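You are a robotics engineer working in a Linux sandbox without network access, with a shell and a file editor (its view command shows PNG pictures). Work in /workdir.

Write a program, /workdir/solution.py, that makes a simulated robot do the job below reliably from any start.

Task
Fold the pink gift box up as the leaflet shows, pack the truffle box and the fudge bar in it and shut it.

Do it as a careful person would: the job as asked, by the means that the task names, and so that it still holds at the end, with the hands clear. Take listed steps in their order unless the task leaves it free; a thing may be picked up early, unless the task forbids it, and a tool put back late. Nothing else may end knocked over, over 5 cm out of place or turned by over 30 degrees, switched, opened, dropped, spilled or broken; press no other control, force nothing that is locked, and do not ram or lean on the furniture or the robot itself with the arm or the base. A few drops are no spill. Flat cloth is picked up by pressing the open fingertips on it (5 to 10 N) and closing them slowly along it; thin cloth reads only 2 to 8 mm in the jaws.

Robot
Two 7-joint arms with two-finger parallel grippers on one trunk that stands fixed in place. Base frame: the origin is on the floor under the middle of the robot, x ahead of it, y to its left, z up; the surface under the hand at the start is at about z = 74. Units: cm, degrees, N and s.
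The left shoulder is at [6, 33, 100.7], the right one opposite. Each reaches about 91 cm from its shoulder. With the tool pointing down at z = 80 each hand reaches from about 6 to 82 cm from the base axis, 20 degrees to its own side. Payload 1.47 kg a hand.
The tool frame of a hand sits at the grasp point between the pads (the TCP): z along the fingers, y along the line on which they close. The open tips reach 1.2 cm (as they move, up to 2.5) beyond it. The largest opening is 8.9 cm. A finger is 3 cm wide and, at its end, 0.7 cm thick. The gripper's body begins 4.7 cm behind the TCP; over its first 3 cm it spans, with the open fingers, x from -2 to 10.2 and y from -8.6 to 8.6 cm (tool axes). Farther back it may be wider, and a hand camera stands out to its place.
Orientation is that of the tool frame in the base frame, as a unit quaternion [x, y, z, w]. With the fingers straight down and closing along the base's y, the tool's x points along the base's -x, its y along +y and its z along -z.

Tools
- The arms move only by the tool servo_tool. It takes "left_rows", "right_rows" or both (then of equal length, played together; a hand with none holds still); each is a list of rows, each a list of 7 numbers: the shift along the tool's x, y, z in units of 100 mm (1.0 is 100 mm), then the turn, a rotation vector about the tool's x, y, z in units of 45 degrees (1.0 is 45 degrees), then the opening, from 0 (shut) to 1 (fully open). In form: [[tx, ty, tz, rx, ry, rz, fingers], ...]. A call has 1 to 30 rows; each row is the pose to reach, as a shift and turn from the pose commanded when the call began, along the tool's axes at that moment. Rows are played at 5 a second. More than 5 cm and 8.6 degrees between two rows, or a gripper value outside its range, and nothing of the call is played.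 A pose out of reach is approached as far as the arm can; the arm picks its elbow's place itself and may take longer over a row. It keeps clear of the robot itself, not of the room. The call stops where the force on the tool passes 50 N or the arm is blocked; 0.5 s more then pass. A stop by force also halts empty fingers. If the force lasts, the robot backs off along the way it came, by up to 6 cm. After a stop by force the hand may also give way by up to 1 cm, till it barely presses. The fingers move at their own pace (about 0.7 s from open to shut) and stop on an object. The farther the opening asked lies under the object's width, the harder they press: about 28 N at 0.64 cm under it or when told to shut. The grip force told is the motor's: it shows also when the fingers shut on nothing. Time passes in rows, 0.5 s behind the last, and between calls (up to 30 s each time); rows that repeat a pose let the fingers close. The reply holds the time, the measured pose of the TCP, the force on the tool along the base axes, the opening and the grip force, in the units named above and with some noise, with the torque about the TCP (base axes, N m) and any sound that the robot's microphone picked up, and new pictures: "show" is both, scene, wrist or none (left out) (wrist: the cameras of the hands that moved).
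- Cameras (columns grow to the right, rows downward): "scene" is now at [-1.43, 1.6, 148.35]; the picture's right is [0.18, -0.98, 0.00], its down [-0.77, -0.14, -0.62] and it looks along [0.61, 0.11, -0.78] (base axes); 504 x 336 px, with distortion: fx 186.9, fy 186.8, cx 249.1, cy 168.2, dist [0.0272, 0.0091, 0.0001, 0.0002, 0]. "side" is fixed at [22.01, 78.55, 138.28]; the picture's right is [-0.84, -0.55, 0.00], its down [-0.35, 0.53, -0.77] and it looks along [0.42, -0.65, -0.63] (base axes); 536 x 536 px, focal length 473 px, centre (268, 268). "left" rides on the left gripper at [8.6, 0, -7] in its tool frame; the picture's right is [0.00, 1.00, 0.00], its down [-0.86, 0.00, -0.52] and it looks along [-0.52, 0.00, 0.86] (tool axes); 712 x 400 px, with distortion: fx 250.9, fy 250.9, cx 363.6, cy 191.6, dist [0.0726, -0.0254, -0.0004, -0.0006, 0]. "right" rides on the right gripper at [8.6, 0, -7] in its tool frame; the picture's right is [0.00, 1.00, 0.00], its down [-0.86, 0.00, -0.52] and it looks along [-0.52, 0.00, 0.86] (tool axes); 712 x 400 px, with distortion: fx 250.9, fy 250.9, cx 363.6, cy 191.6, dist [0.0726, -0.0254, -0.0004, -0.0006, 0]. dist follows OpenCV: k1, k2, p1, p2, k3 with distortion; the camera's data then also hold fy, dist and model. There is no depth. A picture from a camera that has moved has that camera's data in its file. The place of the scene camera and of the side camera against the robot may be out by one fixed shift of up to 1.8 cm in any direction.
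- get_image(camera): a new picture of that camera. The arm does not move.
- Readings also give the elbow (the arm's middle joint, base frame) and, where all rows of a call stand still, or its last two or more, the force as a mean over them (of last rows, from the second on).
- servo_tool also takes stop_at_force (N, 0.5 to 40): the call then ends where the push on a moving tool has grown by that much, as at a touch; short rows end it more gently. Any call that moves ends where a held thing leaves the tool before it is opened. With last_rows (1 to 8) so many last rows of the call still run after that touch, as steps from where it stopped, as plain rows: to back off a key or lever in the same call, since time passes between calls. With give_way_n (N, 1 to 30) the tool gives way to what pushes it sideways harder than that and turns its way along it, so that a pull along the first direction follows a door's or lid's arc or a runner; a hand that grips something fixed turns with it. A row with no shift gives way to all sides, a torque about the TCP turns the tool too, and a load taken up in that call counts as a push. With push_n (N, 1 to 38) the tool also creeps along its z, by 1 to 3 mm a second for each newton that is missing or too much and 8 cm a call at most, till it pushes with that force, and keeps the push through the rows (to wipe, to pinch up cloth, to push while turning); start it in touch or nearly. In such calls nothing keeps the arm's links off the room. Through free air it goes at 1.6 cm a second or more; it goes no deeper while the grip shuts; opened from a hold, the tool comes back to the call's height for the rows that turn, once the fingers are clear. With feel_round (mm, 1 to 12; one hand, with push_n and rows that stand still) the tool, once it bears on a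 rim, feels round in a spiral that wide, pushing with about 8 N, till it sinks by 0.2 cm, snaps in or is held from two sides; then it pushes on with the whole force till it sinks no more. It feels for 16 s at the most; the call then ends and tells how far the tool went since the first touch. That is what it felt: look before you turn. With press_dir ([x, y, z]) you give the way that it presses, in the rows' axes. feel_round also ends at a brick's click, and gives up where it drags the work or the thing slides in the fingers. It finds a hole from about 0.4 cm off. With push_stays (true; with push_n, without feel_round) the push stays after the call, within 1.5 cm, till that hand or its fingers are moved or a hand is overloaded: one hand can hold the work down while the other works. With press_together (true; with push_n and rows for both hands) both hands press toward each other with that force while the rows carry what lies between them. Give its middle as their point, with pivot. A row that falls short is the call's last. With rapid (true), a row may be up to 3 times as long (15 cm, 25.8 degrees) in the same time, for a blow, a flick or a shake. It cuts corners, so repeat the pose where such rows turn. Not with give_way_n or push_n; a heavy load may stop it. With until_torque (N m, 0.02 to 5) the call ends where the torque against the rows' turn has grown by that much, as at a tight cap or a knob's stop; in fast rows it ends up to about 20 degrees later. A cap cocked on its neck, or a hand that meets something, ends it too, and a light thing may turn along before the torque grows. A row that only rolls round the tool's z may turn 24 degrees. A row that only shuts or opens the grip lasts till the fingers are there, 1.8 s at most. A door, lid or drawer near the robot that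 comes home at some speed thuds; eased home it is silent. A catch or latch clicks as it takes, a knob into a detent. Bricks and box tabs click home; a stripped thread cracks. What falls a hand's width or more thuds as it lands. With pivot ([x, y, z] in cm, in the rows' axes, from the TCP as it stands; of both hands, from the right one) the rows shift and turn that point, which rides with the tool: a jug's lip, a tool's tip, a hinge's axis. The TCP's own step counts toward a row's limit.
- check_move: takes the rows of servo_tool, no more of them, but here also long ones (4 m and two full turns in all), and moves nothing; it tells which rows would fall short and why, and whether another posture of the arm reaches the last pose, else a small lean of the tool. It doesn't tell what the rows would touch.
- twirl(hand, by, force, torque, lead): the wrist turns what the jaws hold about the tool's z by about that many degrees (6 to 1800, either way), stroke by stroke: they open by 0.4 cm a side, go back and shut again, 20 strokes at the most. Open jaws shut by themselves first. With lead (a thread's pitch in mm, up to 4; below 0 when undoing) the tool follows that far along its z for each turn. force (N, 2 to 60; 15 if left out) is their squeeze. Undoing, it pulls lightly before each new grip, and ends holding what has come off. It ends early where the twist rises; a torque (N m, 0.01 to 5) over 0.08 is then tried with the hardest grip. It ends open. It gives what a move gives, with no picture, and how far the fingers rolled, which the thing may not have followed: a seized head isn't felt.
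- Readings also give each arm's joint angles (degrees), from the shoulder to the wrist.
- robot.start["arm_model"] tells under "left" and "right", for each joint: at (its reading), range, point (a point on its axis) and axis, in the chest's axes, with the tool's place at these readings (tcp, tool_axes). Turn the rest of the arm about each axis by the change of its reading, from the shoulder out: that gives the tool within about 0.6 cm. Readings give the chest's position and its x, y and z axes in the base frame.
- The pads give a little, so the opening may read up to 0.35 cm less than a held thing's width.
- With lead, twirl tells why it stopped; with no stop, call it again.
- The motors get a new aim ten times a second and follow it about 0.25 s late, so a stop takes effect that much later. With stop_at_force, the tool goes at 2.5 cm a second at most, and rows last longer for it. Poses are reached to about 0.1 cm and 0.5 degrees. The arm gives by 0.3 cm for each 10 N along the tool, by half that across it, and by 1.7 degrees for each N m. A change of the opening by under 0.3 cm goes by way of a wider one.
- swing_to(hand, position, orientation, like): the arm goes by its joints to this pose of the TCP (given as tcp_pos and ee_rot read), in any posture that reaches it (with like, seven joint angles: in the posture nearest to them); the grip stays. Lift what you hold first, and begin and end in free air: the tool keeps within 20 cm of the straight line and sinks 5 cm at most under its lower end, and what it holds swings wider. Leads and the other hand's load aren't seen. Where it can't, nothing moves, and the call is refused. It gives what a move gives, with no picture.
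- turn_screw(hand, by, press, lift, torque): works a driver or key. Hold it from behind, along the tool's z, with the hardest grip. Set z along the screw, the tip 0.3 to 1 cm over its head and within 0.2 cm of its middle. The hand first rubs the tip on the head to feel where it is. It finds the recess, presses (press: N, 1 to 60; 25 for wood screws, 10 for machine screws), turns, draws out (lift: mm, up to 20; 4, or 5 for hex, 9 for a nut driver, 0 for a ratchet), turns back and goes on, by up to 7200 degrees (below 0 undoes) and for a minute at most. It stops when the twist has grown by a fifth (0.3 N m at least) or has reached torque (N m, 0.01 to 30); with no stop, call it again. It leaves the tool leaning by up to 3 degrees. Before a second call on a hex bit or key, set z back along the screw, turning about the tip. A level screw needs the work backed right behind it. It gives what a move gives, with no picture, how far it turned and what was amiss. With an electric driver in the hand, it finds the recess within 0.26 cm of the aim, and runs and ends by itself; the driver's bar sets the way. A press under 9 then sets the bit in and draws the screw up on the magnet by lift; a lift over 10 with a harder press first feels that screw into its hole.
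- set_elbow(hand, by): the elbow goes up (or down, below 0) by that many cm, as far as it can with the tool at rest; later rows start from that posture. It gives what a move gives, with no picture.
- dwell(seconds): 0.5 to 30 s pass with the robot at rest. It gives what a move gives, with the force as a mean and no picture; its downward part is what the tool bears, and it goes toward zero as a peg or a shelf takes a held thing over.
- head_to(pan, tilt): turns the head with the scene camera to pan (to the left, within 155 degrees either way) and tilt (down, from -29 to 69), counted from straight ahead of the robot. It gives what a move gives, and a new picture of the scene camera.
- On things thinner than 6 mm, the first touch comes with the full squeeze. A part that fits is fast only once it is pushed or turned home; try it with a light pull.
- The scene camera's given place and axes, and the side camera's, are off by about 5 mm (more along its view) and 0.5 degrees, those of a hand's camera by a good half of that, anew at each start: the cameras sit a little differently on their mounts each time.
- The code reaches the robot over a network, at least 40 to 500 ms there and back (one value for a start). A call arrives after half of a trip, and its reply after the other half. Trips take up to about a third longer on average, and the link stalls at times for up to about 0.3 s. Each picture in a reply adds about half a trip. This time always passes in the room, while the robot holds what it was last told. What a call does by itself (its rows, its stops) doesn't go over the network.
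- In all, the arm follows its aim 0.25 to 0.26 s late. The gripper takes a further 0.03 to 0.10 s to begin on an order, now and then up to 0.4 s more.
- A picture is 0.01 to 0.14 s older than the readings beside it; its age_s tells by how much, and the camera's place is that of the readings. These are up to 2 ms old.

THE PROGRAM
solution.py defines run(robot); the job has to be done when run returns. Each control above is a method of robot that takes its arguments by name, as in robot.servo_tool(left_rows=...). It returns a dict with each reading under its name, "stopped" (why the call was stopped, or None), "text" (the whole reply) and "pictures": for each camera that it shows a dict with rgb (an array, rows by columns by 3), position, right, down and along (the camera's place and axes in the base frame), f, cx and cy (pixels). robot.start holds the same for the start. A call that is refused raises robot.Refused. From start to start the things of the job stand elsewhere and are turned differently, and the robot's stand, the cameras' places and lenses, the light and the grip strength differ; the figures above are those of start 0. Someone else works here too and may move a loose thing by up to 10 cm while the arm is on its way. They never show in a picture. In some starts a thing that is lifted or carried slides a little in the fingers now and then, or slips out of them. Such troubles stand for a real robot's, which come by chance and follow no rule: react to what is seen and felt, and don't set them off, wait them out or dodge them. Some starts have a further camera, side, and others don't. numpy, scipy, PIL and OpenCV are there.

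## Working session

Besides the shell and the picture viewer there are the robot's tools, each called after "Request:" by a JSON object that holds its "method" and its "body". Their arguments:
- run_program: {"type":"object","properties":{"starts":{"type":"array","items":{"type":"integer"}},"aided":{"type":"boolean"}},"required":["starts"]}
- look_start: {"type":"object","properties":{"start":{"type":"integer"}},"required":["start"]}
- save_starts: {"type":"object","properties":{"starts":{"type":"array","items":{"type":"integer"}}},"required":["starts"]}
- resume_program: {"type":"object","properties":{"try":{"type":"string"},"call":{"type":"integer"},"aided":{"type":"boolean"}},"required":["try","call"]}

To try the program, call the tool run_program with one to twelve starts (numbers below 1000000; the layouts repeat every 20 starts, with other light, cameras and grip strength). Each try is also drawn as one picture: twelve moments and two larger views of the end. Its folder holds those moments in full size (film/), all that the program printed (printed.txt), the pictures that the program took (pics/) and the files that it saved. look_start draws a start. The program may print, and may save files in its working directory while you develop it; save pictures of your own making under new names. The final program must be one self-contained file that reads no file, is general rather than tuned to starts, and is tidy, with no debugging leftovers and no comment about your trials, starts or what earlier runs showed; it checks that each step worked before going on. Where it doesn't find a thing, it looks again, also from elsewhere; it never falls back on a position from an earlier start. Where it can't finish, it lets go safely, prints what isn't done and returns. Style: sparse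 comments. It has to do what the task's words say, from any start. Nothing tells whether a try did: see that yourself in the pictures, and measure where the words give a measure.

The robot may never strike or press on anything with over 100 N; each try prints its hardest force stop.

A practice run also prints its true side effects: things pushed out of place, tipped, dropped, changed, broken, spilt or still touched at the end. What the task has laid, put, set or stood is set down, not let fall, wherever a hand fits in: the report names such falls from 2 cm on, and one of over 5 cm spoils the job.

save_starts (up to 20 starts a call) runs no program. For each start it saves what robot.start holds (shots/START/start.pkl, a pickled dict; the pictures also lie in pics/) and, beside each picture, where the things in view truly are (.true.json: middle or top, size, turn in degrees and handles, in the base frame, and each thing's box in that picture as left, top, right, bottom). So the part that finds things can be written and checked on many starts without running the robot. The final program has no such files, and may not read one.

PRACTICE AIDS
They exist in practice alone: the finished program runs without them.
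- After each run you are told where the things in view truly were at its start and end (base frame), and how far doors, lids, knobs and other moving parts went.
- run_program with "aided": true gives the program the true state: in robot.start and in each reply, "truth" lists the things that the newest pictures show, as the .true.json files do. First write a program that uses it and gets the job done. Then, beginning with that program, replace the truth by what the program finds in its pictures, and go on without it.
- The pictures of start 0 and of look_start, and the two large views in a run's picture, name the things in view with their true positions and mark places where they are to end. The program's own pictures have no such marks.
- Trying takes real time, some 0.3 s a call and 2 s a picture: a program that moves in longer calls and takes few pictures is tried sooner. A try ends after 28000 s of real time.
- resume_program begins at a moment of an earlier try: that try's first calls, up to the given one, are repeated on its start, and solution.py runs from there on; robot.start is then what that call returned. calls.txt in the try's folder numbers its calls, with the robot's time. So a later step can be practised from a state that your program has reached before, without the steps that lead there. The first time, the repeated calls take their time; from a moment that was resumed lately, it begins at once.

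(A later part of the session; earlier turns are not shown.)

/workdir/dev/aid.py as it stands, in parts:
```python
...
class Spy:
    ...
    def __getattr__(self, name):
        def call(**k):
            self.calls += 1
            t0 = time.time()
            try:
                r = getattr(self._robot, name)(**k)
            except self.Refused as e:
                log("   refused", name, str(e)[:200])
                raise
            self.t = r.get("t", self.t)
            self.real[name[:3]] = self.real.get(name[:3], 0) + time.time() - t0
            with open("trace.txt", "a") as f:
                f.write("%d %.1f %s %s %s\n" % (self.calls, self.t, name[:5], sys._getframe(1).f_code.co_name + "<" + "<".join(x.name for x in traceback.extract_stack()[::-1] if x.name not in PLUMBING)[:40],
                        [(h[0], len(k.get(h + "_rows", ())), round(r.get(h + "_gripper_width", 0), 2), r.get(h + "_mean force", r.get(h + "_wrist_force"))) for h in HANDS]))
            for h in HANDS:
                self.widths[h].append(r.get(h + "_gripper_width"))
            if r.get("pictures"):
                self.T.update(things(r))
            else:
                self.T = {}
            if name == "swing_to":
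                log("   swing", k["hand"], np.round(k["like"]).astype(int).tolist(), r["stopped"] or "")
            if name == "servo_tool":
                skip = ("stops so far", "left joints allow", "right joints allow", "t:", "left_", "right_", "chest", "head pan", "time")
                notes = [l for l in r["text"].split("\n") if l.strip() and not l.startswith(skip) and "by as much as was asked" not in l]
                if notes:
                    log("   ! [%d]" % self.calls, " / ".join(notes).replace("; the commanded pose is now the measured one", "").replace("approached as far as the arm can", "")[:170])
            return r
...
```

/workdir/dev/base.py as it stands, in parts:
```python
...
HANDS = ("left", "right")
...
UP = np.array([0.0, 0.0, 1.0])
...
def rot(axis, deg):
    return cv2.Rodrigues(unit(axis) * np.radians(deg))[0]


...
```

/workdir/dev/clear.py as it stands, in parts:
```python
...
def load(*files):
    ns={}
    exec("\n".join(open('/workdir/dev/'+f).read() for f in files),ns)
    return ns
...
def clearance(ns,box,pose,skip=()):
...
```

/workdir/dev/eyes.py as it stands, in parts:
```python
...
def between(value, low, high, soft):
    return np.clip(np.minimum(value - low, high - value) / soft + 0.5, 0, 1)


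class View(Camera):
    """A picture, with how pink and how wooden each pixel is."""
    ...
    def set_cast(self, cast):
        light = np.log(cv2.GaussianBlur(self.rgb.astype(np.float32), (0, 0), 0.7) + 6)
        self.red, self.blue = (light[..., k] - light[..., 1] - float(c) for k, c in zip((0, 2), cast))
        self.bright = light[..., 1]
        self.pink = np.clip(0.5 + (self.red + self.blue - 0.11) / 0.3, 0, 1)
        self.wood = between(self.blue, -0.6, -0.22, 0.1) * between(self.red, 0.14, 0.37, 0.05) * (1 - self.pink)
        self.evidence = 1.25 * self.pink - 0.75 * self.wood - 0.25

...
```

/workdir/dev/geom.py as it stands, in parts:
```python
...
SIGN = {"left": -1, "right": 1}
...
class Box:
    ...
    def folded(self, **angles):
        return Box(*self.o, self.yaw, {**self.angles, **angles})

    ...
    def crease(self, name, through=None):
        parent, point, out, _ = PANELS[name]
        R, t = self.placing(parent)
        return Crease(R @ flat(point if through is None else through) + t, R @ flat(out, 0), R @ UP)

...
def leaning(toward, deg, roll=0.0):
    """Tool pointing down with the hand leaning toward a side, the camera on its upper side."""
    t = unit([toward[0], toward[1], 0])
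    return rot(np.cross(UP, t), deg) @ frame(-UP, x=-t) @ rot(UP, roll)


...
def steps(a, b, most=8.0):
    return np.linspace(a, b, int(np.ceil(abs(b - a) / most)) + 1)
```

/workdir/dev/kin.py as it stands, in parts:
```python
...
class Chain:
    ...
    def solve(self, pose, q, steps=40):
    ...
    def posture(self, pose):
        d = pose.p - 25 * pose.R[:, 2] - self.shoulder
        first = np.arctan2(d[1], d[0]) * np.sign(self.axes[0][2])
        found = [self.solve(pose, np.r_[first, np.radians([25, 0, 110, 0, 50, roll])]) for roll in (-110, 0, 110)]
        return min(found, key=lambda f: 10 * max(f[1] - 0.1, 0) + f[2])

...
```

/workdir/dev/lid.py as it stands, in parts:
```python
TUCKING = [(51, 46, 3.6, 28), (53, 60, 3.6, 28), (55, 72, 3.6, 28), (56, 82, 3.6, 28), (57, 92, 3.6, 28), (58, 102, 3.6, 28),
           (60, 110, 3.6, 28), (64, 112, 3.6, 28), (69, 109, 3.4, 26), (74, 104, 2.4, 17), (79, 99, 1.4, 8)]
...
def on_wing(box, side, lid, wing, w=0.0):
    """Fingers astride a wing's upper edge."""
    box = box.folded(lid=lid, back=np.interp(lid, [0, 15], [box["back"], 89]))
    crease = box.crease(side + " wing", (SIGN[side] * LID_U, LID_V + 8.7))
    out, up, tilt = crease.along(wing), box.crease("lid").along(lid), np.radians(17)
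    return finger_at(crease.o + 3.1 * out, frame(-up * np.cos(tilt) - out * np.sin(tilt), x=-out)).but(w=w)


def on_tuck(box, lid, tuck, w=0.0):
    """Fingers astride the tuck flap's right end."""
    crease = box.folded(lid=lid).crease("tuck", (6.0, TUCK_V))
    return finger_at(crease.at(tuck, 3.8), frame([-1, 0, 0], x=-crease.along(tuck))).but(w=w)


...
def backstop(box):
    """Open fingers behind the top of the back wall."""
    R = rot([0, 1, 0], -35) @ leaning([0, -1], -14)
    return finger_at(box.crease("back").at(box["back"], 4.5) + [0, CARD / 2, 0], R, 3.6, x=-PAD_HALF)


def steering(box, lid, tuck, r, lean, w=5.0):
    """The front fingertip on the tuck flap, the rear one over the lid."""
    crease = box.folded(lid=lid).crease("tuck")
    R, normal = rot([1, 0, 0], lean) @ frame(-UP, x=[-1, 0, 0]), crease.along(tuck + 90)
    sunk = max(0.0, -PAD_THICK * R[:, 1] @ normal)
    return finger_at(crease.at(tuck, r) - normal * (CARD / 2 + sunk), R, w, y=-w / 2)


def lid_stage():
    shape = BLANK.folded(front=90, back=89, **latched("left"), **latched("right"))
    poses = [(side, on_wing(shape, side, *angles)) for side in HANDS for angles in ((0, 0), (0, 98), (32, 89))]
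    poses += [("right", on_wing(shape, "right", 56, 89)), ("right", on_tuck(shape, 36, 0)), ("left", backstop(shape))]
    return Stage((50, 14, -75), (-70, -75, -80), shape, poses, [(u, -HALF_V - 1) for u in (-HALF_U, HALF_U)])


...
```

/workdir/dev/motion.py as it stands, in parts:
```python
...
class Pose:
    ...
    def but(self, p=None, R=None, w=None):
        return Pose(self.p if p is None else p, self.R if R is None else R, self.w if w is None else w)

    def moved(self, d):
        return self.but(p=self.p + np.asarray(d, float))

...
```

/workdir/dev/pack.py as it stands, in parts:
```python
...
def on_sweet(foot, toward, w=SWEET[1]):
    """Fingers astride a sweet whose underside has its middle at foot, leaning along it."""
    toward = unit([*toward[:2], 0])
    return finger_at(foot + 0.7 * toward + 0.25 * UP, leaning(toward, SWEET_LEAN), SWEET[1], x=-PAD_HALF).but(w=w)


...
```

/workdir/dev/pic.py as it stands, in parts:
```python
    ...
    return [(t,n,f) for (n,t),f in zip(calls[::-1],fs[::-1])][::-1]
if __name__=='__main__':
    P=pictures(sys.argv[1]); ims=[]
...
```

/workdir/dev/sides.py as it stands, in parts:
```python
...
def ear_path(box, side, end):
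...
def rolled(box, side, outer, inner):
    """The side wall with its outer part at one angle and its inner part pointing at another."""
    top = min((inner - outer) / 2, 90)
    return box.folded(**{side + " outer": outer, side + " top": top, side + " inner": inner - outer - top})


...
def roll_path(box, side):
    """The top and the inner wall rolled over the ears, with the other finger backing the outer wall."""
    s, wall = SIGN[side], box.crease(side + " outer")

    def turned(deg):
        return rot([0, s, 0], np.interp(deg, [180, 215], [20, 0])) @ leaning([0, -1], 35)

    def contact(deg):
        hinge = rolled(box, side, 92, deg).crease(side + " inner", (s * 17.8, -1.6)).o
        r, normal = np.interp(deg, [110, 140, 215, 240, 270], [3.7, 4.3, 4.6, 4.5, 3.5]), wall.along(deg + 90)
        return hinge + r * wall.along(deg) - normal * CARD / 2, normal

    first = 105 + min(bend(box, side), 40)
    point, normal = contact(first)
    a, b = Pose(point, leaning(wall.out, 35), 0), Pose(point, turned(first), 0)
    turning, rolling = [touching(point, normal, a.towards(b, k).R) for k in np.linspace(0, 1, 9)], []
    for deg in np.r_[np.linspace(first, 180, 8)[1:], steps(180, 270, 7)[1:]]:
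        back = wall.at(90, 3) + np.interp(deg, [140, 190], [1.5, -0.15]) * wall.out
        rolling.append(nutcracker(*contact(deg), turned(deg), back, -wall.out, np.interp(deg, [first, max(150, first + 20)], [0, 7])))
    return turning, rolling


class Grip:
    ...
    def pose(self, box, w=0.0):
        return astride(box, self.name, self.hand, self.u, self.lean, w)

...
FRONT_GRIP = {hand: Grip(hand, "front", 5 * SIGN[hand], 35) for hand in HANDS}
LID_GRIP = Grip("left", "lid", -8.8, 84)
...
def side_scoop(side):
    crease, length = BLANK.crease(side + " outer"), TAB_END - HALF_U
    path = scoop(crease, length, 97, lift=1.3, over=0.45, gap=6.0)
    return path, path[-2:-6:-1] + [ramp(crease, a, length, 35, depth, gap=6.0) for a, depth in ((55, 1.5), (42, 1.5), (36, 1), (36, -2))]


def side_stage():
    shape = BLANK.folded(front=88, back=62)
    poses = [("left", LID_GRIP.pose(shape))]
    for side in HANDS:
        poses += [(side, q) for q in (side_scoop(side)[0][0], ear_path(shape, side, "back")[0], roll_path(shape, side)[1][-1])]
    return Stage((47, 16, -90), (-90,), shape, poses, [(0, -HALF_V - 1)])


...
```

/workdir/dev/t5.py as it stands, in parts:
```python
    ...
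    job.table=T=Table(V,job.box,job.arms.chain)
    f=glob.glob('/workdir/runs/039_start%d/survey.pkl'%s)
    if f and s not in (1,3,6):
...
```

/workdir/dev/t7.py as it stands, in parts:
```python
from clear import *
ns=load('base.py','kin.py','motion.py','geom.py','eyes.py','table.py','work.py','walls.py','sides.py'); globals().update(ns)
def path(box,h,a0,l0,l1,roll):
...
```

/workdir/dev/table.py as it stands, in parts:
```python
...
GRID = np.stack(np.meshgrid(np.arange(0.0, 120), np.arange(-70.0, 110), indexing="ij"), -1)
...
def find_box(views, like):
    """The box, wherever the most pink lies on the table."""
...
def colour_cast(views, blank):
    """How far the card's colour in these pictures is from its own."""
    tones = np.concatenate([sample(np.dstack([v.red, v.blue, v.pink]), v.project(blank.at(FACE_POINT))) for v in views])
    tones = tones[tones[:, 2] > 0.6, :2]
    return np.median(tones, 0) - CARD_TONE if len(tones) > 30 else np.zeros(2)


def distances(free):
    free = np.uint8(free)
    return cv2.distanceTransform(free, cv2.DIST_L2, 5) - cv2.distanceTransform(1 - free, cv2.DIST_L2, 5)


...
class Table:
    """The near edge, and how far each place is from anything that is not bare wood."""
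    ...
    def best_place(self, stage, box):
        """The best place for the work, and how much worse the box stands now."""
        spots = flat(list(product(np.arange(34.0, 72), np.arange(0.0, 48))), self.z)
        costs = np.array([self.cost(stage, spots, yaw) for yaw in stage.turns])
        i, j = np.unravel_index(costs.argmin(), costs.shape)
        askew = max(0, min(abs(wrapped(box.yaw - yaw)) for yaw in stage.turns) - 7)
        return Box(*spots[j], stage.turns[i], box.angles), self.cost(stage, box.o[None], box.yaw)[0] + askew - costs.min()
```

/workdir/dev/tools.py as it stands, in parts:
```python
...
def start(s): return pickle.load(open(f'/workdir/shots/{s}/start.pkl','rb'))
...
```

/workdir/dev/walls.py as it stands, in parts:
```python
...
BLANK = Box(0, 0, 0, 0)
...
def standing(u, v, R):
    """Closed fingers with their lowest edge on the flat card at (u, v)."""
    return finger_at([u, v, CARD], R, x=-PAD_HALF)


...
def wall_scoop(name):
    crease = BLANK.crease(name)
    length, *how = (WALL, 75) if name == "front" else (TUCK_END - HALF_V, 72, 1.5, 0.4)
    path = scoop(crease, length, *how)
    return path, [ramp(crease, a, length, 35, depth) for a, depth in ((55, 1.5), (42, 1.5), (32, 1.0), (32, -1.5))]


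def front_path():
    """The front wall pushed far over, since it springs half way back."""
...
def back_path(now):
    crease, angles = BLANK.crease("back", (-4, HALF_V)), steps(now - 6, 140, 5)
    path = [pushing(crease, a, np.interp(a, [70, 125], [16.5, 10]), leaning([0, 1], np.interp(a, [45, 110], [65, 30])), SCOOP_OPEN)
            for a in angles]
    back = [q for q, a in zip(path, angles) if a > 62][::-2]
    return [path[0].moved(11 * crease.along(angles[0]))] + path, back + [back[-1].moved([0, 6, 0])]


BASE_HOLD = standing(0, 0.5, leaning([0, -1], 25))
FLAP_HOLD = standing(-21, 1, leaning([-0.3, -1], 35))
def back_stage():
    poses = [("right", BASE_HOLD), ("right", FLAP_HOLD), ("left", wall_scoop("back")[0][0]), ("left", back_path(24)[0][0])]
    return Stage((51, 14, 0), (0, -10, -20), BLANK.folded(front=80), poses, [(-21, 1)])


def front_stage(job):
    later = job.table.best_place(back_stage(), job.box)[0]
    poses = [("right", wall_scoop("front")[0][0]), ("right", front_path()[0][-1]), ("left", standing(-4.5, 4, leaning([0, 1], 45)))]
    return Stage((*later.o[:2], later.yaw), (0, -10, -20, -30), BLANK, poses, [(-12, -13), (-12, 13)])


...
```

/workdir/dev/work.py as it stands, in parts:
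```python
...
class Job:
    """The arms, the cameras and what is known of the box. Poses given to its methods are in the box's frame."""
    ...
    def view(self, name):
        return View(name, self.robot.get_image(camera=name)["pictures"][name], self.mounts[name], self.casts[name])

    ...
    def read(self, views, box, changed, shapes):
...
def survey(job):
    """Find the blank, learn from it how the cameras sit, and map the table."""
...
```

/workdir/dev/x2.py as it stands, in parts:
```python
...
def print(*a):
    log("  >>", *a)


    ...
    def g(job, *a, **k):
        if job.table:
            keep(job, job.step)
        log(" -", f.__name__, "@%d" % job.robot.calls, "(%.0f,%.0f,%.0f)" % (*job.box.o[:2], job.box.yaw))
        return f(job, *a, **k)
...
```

```bash
cd /workdir/dev; cat > t8.py <<'EOF'
from tools import *
from clear import load
ns=load('base.py','kin.py','motion.py','geom.py','eyes.py','table.py','work.py','walls.py','sides.py','pack.py','lid.py'); globals().update(ns)
ns['POSTURE'][:]=[0,0.05,3.0,0,0.02,0,0]
class R: pass
def places():
    out=[]
    for s in range(20):
        r=R(); r.start=start(s); job=Job(r)
        V=[View(n,p,np.zeros(6)) for n,p in r.start['pictures'].items() if n!='side']
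        job.box=find_box(V,Box(0,0,74,0))
        for v in V: v.set_cast(colour_cast([v],job.box))
        job.table=T=Table(V,job.box,job.arms.chain)
        f=glob.glob('/workdir/runs/039_start%d/survey.pkl'%s)
        if f and s not in (1,3,6):
            d=pickle.load(open(f[0],'rb')); T.free=d['free']; T.edge=d['edge']; T.low,T.high=(distances(T.free|(GRID[...,0]<T.edge+k)) for k in (3,48))
        out.append([(*g.o[:2],g.yaw) for g in (T.best_place(st,job.box)[0] for st in (front_stage(job),back_stage(),side_stage(),lid_stage()))])
    return out
def paths(k):
    if k==0: return [('scoopF','right',wall_scoop('front')[0]),('front','right',front_path()[0]),('holdF','left',[standing(0,0.5,leaning([0,1],40))])]
    if k==1: return [('scoopB','left',wall_scoop('back')[0]),('back','left',back_path(24)[0]),('holds','right',[BASE_HOLD,FLAP_HOLD])]
    if k==2:
        b=BLANK.folded(front=88,back=60); c=b.folded(back=90); P=[('lidgrip','left',[LID_GRIP.pose(b),LID_GRIP.pose(c)])]
        for h in HANDS:
            t,r=roll_path(c,h)
            P+=[('be',h,ear_path(b,h,'back')),('fe',h,ear_path(b,h,'front')),('scoop',h,side_scoop(h)[0]),('roll',h,t+r),('grip',h,[FRONT_GRIP[h].pose(b)])]
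        return P+[('put','right',[on_sweet(np.array([u,0,z]),[0,-1]) for u,z in ((3,9),(-3,9),(-3,0))])]
    b=BLANK.folded(front=90,back=89)
    return [('wing',h,[on_wing(b,h,*a) for a in ((0,0),(0,50),(0,98),(15,98),(32,89))+(((56,89),) if h=='right' else ())]) for h in HANDS]+[('tuck','right',[on_tuck(b,*a) for a in ((36,0),(36,50),(36,95),(68,52))]),('stop','left',[backstop(b)]),('steer','right',[steering(b,*r) for r in TUCKING])]
def check(chain,box,path):
    path=path[::max(1,len(path)//7)]+path[-1:]
    q,m,c=chain.posture(box.pose(path[0])); Q=[q];M=[m]
    for p in path[1:]:
        q,m,c=chain.solve(box.pose(p),q,14); Q.append(q);M.append(m)
    Q=np.degrees(Q); out=[]
    if max(M)>0.3: out.append('miss%.1f'%max(M))
    if Q[:,5].min()<18: out.append('j6=%d'%Q[:,5].min())
    if Q[:,3].min()<35: out.append('j4=%d'%Q[:,3].min())
    if np.abs(Q[:,4]).max()>150: out.append('j5=%d'%np.abs(Q[:,4]).max())
    if np.abs(Q[:,6]).max()>170: out.append('j7')
    return out
if __name__=='__main__':
    if 'p' in sys.argv or not os.path.exists('/tmp/places.pkl'): pickle.dump(places(),open('/tmp/places.pkl','wb'))
    PL=pickle.load(open('/tmp/places.pkl','rb')); st=start(7); ch={h:Chain(st,h) for h in HANDS}
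    for k in map(int,sys.argv[1]):
        seen=[]
        for s,p in enumerate(PL):
            if any(np.abs(np.subtract(p[k],o)).max()<2.5 for o in seen): continue
            seen.append(p[k]); box=Box(*p[k][:2],74,p[k][2])
            print(k,s,np.round(p[k]).astype(int).tolist(),' '.join('%s-%s:%s'%(n,h[0],','.join(o)) for n,h,pa in paths(k) for o in [check(ch[h],box,pa)] if o))
EOF
python3 t8.py 0123 p
```

```text
0 0 [54, 17, 0] 
0 1 [51, 11, 0] 
0 2 [57, 6, -10] 
0 3 [56, 14, 0] 
0 7 [51, 14, 0] 
0 8 [48, 8, 0] 
0 9 [49, 22, 0] 
0 10 [60, 9, 0] 
1 0 [56, 14, 0] holds-r:j6=5
1 1 [51, 11, 0] holds-r:j6=5
1 2 [61, 0, -10] holds-r:j6=8
1 5 [61, 12, 0] holds-r:j6=9
1 6 [61, 17, 0] holds-r:j6=7
1 7 [51, 14, 0] holds-r:j6=-21
1 8 [50, 6, 0] holds-r:j6=8
2 0 [49, 20, -90] roll-l:miss2.3,j6=0,j5=175,j7 be-r:j6=1 roll-r:j6=-46
2 1 [48, 15, -90] roll-l:j6=0,j5=164 be-r:j6=5 roll-r:j6=-40
2 5 [49, 24, -90] roll-l:j6=0,j5=175,j7 be-r:j6=-1 roll-r:j6=-54
2 9 [46, 33, -90] roll-l:j6=5 be-r:j6=-6 roll-r:j6=-3 grip-r:j6=16 put-r:miss14.9,j4=12
2 13 [47, 30, -90] roll-l:j6=3 be-r:j6=-5 roll-r:miss6.8,j6=-64,j4=31 grip-r:j6=17 put-r:j4=24
3 0 [51, 13, -75] wing-r:j6=17
3 9 [53, 18, -80] wing-l:j6=14
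```

```bash
cd /workdir/dev; cat > t7.py <<'EOF'
from clear import *
import re
src="\n".join(open(f).read() for f in ('base.py','kin.py','motion.py','geom.py','eyes.py','table.py','work.py','walls.py','sides.py'))
for lean,v in ((35,-1.6),(22,-1.6),(22,-2.4),(18,-2.6),(15,-2.8)):
    ns={}; exec(src.replace('@ leaning([0, -1], 35)','@ leaning([0, -1], %d)'%lean).replace('(s * 17.8, -1.6)','(s * 17.8, %.1f)'%v),ns); globals().update(ns)
    for side,bk,lid in (('right',87,6),('left',86,0)):
        b=Box(0,0,0,0,{'front':86,'back':bk,'lid':lid,**{f'{h} {e} ear':90 for h in HANDS for e in ('front','back')},side+' outer':90})
        t,r=roll_path(b,side); degs=np.r_[[105]*9,np.linspace(105,180,8)[1:],steps(180,270,7)[1:],270,270]
        P=t+r+[r[-1].moved(-0.7*UP).but(w=2.2),r[-1].moved(-2*UP)]; worst={}
        other=LID_GRIP.pose(b) if side=='right' else FRONT_GRIP['right'].pose(b)
        for d,q in zip(degs,P):
            c=clearance(ns,rolled(b,side,90,d),q)
            for (p,n),val in c.items():
                if p.startswith('pad') and n.startswith(side) and 'wing' not in n: continue
                key=p.strip('+-')+'/'+n.replace(side,'')
                worst[key]=min(worst.get(key,(99,)),(round(float(val),1),int(d)))
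        print(lean,v,side,'other %.1f'%min(between(q,other) for q in P[::2]),{k:x for k,x in worst.items() if x[0]<1.2})
EOF
python3 t7.py
```

```text
Traceback (most recent call last):
  File "/workdir/dev/t7.py", line 17, in <module>
    print(lean,v,side,'other %.1f'%min(between(q,other) for q in P[::2]),{k:x for k,x in worst.items() if x[0]<1.2})
                                   ~~~^^^^^^^^^^^^^^^^^^^^^^^^^^^^^^^^^^
  File "/workdir/dev/t7.py", line 17, in <genexpr>
    print(lean,v,side,'other %.1f'%min(between(q,other) for q in P[::2]),{k:x for k,x in worst.items() if x[0]<1.2})
                                       ~~~~~~~^^^^^^^^^
TypeError: between() missing 2 required positional arguments: 'high' and 'soft'
```

```bash
cd /workdir/dev; sed -i 's/^import re$/import clear/; s/min(between(q,other)/min(clear.between(q,other)/' t7.py; python3 t7.py
```

```text
35 -1.6 right other 13.9 {'pad/table': (0.9, 270), 'link/ outer': (0.0, 242), 'link/ front ear': (0.0, 270), 'body/front': (0.3, 270), 'body/ outer': (0.1, 270), 'body/ front ear': (0.1, 270), 'body/ top': (0.1, 270), 'link/ top': (0.0, 235), 'link/ inner': (0.1, 270), 'body/ inner': (0.3, 270), 'pad/base': (0.6, 270)}
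35 -1.6 left other 4.6 {'pad/table': (0.9, 270), 'link/ outer': (0.0, 242), 'link/ front ear': (0.0, 270), 'body/front': (0.3, 270), 'body/ outer': (0.1, 270), 'body/ front ear': (0.1, 270), 'body/ top': (0.1, 270), 'link/ top': (0.0, 235), 'link/ inner': (0.1, 270), 'body/ inner': (0.3, 270), 'pad/base': (0.6, 270)}
22 -1.6 right other 12.8 {'pad/table': (0.9, 270), 'link/ outer': (0.0, 270), 'link/ front ear': (0.1, 270), 'body/ outer': (0.8, 270), 'body/ front ear': (1.0, 270), 'link/ top': (0.0, 249), 'body/ top': (0.6, 270), 'link/ inner': (0.2, 270), 'body/ inner': (0.8, 270), 'cam/lid': (0.0, 193), 'cam/tuck': (0.0, 200), 'cam/ wing': (0.0, 207), 'pad/base': (0.6, 270)}
22 -1.6 left other 4.6 {'pad/table': (0.9, 270), 'link/ outer': (0.0, 270), 'link/ front ear': (0.1, 270), 'body/ outer': (0.8, 270), 'body/ front ear': (1.0, 270), 'link/ top': (0.0, 249), 'body/ top': (0.6, 270), 'link/ inner': (0.2, 270), 'body/ inner': (0.8, 270), 'cam/lid': (1.0, 270), 'cam/ wing': (1.0, 270), 'pad/base': (0.6, 270)}
22 -2.4 right other 13.3 {'pad/table': (0.9, 270), 'link/ outer': (0.0, 270), 'link/ front ear': (0.1, 270), 'body/front': (1.1, 270), 'body/ outer': (0.8, 270), 'body/ front ear': (1.0, 270), 'link/ top': (0.0, 249), 'body/ top': (0.6, 270), 'link/ inner': (0.2, 270), 'body/ inner': (0.8, 270), 'cam/lid': (0.4, 193), 'cam/tuck': (0.8, 193), 'cam/ wing': (0.4, 193), 'pad/base': (0.6, 270)}
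22 -2.4 left other 4.6 {'pad/table': (0.9, 270), 'link/ outer': (0.0, 270), 'link/ front ear': (0.1, 270), 'body/front': (1.1, 270), 'body/ outer': (0.8, 270), 'body/ front ear': (1.0, 270), 'link/ top': (0.0, 249), 'body/ top': (0.6, 270), 'link/ inner': (0.2, 270), 'body/ inner': (0.8, 270), 'pad/base': (0.6, 270)}
18 -2.6 right other 13.0 {'pad/table': (0.9, 270), 'link/ outer': (0.0, 270), 'link/ front ear': (0.1, 270), 'body/ outer': (1.0, 270), 'link/ top': (0.0, 270), 'body/ top': (0.9, 270), 'link/ inner': (0.2, 270), 'body/ inner': (1.0, 270), 'cam/lid': (0.0, 193), 'cam/tuck': (0.3, 200), 'cam/ wing': (0.0, 186), 'pad/base': (0.6, 270)}
18 -2.6 left other 4.6 {'pad/table': (0.9, 270), 'link/ outer': (0.0, 270), 'link/ front ear': (0.1, 270), 'body/ outer': (1.0, 270), 'link/ top': (0.0, 270), 'body/ top': (0.9, 270), 'link/ inner': (0.2, 270), 'body/ inner': (1.0, 270), 'cam/lid': (1.0, 270), 'cam/ wing': (1.0, 270), 'pad/base': (0.6, 270)}
15 -2.8 right other 12.9 {'pad/table': (0.9, 270), 'link/ outer': (0.0, 270), 'link/ front ear': (0.1, 270), 'link/ top': (0.0, 270), 'body/ top': (1.0, 270), 'link/ inner': (0.2, 270), 'cam/lid': (0.0, 193), 'cam/tuck': (0.0, 200), 'cam/ wing': (0.0, 180), 'pad/base': (0.6, 270)}
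15 -2.8 left other 4.6 {'pad/table': (0.9, 270), 'link/ outer': (0.0, 270), 'link/ front ear': (0.1, 270), 'link/ top': (0.0, 270), 'body/ top': (1.0, 270), 'link/ inner': (0.2, 270), 'cam/lid': (0.5, 270), 'cam/ wing': (0.5, 270), 'pad/base': (0.6, 270)}
```

```bash
cd /workdir/dev; python3 - <<'EOF'
s=open('sides.py').read()
s=s.replace('''    s, wall = SIGN[side], box.crease(side + " outer")

    def turned(deg):
        return rot([0, s, 0], np.interp(deg, [180, 215], [20, 0])) @ leaning([0, -1], 35)
''','''    s, wall = SIGN[side], box.crease(side + " outer")
    # Leaning far toward its own shoulder, the left hand would have a straight wrist.
    lean, v = (21, -2.4) if side == "left" else (35, -1.6)

    def turned(deg):
        return rot([0, s, 0], np.interp(deg, [180, 215], [20, 0])) @ leaning([0, -1], lean)
''').replace('(s * 17.8, -1.6)','(s * 17.8, v)')
open('sides.py','w').write(s)
s=open('aid.py').read()
s=s.replace('''            for h in HANDS:
                self.widths[h].append''','''            if "left_joint angles" in r and name != "get_image":
                with open("moves.pkl", "ab") as f:
                    pickle.dump((self.calls, name, k, {a: r[a] for a in r if a.startswith(("left_", "right_")) or a in ("t", "stopped")}), f)
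            for h in HANDS:
                self.widths[h].append''')
s=s.replace('''r.get(h + "_mean force", r.get(h + "_wrist_force"))) for h in HANDS]))''','''r.get(h + "_mean force", r.get(h + "_wrist_force")),
                          *([" ".join("%.0f" % a for a in r[h + "_joint angles"])] if h + "_rows" in k or k.get("hand") == h else [])) for h in HANDS]))''')
open('aid.py','w').write(s)
EOF
./mk
```

```text
(no output)
```

Request:
{"method": "resume_program", "body": {"try": "046_start7", "call": 211, "aided": true}}

```text
start 7: the program ran to its end; ended at 724 s after 151 calls; force stops 1, the hardest at 50 N; side effects: none; picture: runs/048_start7/film.png
truly, at the start (base frame, cm): pink gift box middle [48.2, 17.1, 74.1], turned -87.0 degrees; truffle box middle [61.8, -11.3, 76.1], turned 131.0 degrees; pink gift box inside top [48.6, 17.2, 74.3], turned -87.0 degrees; fudge bar middle [54.0, -19.0, 76.1], turned 138.0 degrees; pink gift box left front ear middle [37.7, 30.0, 74.1], turned to -0.0 degrees (shut 90.0, open 0.0); pink gift box left outer wall middle [47.4, 31.1, 74.1], turned to 0.0 degrees (shut 90.0, open 0.0); pink gift box right inner wall middle [49.5, -3.7, 74.1], turned to 0.0 degrees (shut 90.0, open 0.0); pink gift box left wall top middle [47.2, 34.6, 74.1], turned to 0.0 degrees (shut 90.0, open 0.0); marble slab middle [57.9, -15.2, 74.6], turned 135.0 degrees; pink gift box front wall middle [38.4, 16.6, 74.1], turned to 0.0 degrees (shut 90.0, open 0.0); pink gift box left inner wall middle [47.0, 38.0, 74.1], turned to 0.0 degrees (shut 90.0, open 0.0); pink gift box right wall top middle [49.3, -0.3, 74.1], turned to 0.0 degrees (shut 90.0, open 0.0); pink gift box left back ear middle [57.1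, 31.2, 74.1], turned to 0.0 degrees (shut 90.0, open 0.0); pink gift box right front ear middle [39.4, 3.1, 74.1], turned to -0.0 degrees (shut 90.0, open 0.0); pink gift box right outer wall middle [49.0, 3.2, 74.1], turned to 0.0 degrees (shut 90.0, open 0.0); pink gift box back wall middle [58.0, 17.7, 74.1], turned to -0.0 degrees (shut 90.0, open 0.0)
truly, at the end (base frame, cm): pink gift box middle [50.6, 13.2, 74.1], turned -74.0 degrees; truffle box middle [49.2, 16.3, 75.2], turned -164.0 degrees; fudge bar middle [51.3, 10.3, 75.2], turned 17.0 degrees; pink gift box left wall top middle [47.6, 23.3, 80.5], turned to 82.7 degrees (shut 90.0, open 0.0); pink gift box right wall top middle [53.6, 3.1, 80.5], turned to 79.7 degrees (shut 90.0, open 0.0); pink gift box left outer wall middle [47.5, 23.6, 77.3], turned to 89.6 degrees (shut 90.0, open 0.0); marble slab middle [57.9, -15.2, 74.6], turned 135.0 degrees; pink gift box left back ear middle [51.0, 24.3, 77.1], turned to 89.6 degrees (shut 90.0, open 0.0); pink gift box left lid wing middle [47.8, 22.6, 77.9], turned to 89.0 degrees (shut 90.0, open 0.0); pink gift box left inner wall middle [47.7, 23.0, 77.4], turned to 96.6 degrees (shut 90.0, open 0.0); pink gift box right outer wall middle [53.7, 2.8, 77.3], turned to 89.6 degrees (shut 90.0, open 0.0); pink gift box right lid wing middle [53.3, 3.9, 77.9], turned to 89.0 degrees (shut 90.0, open 0.0); pink gift box right inner wall middle [53.5, 3.5, 77.5], turned to 99.5 degrees (shut 90.0, open 0.0); pink gift box lid middle [50.6, 13.2, 80.2], turned to 90.9 degrees (shut 90.0, open 0.0); pink gift box front wall middle [44.1, 11.3, 77.3], turned to 87.4 degrees (shut 90.0, open 0.0); pink gift box tuck flap middle [44.4, 11.4, 77.2], turned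 to 88.7 degrees (shut 90.0, open 0.0)
truly, parts that move: pink gift box left front ear turns from 90 (shut) to 0 (open) degrees: -0 at the start, -0 to 90 on the way, 89.6 at the end; pink gift box left outer wall turns from 90 (shut) to 0 (open) degrees: 0 at the start, 0 to 90.4 on the way, 89.6 at the end; pink gift box right inner wall turns from 90 (shut) to 0 (open) degrees: 0 at the start, 0 to 110.7 on the way, 99.5 at the end; pink gift box left wall top turns from 90 (shut) to 0 (open) degrees: 0 at the start, 0 to 99.1 on the way, 82.7 at the end; pink gift box front wall turns from 90 (shut) to 0 (open) degrees: 0 at the start, 0 to 88.8 on the way, 87.4 at the end; pink gift box left inner wall turns from 90 (shut) to 0 (open) degrees: 0 at the start, 0 to 109.5 on the way, 96.6 at the end; pink gift box right wall top turns from 90 (shut) to 0 (open) degrees: 0 at the start, 0 to 82.2 on the way, 79.7 at the end; pink gift box left back ear turns from 90 (shut) to 0 (open) degrees: 0 at the start, 0 to 90 on the way, 89.6 at the end
```

```bash
cd /workdir/dev; ./lg 1 200
```

```text
== 048_start7/
resumed at 211 step 6 mismatch 0.05
#6 rolling the left wall in @211 t=396 real=0 {} (48,20,-88)
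  approach 203/349 w6 [214 t=398] front=85 moved [-0.0, -0.7] 1.2 | err -0.03 -0.02 0.2 
  roll_side 93/148 w7 [221 t=414] Lo=91 | err -0.01 0.00 0.1 
   ! [230] heard: click, click
  latch True [2.19, 1.96, 1.81, 1.04, 0.94, 0.94, 1.38, 3.45]
   swing left [-45, 14, 3, 110, 37, 97, -142] 
#7 packing the truffle box @237 t=451 real=137 {'ser': 119, 'get': 4, 'swi': 12} (48,20,-87)
  pack 278/458 w17 [239 t=451] back=87 | err -0.09 -0.03 0.2 
  truffle box [241] at [34.1 11.3  0.6] err [-0.   0.4 -0.6] -0 tilt 0
   swing right [32, 19, -4, 109, -35, 46, 91] 
  truffle box [245] at [33.9 11.7  0.6] err [-0.1 -0.1 -0.6] 0 tilt 0
  truffle box [247] at [33.9 11.7  0.6] err [-0.2 -0.1 -0.6] 0 tilt 0
  truffle box [252] at [-3.3 -1.4  8.8] err [-0.5  0.  -0.4] 1 tilt 0
  pack 88/216 w11 [256 t=485]  | err -0.05 0.07 0.2 
  truffle box [257] at [-3.2 -0.1  0.3] err [-0.1  0.1  0. ] -0 tilt 0
   swing right [19, -7, -2, 138, 71, 56, -121] 
#8 packing the fudge bar @260 t=494 real=197 {'ser': 160, 'get': 10, 'swi': 22} (48,20,-87)
  pack 273/455 w35 [262 t=494]  | err -0.08 -0.02 0.2 
  fudge bar [264] at [39.7  4.3  0.6] err [ 0.  -0.1 -0.6] 0 tilt 0
  fudge bar [266] at [39.9  4.5  0.6] err [-0.3 -0.1 -0.6] 0 tilt 0
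  fudge bar [268] at [40.   4.5  0.6] err [-0.3 -0.1 -0.6] 0 tilt 0
  fudge bar [274] at [ 3.1 -1.3  8.8] err [ 0.  -0.  -0.2] 0 tilt 0
  pack 87/211 w22 [278 t=524]  | err 0.07 0.04 0.2 
  fudge bar [279] at [2.8 0.4 0.3] err [0.2 0.1 0. ] 1 tilt 0
   swing right [19, -7, -2, 138, 71, 56, -121] 
#9 shutting the lid @282 t=533 real=251 {'ser': 201, 'get': 17, 'swi': 27} (48,20,-87)
  approach 202/378 w26 [285 t=536]  | err -0.09 0.04 0.2 
  bring 257/512 w37 [293 t=552]  | err -0.11 0.04 0.0 
  approach 91/175 w167? 376/603 w189? 102/449 w81? [298 t=556]  | err -0.24 -0.15 0.6 
   swing left [-35, 10, 2, 116, 43, 91, -137] 
   swing right [5, -3, -1, 134, 64, 65, -124] 
  fold_wings 255/557 w12 [310 t=590] lid=36 Lw=90 Rw=89 | err -0.15 0.07 0.3 Lw+4
 - bend_tuck @310 (51,13,-74)
  backed 225/447 w168? 412/708 w166? 112/406 w0 [314 t=598] front=83 | err -0.07 -0.03 0.3 front-5 Lw+5 Rw+4
   swing left [-35, 10, 2, 116, 43, 91, -137] 
   swing right [5, -3, -1, 134, 64, 65, -124] 
  bend_tuck 290/643 w5 [327 t=636] front=87 lid=51 tuck=45 | err -0.15 0.06 -0.0 
 - shut_lid @327 (51,13,-74)
  backed 258/507 w163? 448/796 w160? 452/801 w163? [331 t=646] front=83 | err 0.00 -0.05 0.1 front-5 Rw+4
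   swing left [-35, 10, 2, 116, 43, 91, -137] 
  shut_lid 321/620 w3 [348 t=689] front=88 lid=85 | err -0.14 0.01 -0.1 lid-5
  >> shutting the lid: it did not work
  attempt 628/1091 w3 [351 t=689]  | err -0.13 -0.03 -0.1 lid-5
 - bend_tuck @351 (51,13,-74)
  backed 274/552 w155? 595/1041 w148? 504/943 w152? [355 t=704] lid=90 | err -0.07 -0.01 -0.1 
   ! [357] stopped in row 13 (right hand): the force on the tool passed its limit at 50 N (the readings are from after the stop)
  >> shutting the lid: the right hand was held up
   swing left [-35, 10, 2, 116, 43, 91, -137] 
FAILED shutting the lid 362
```

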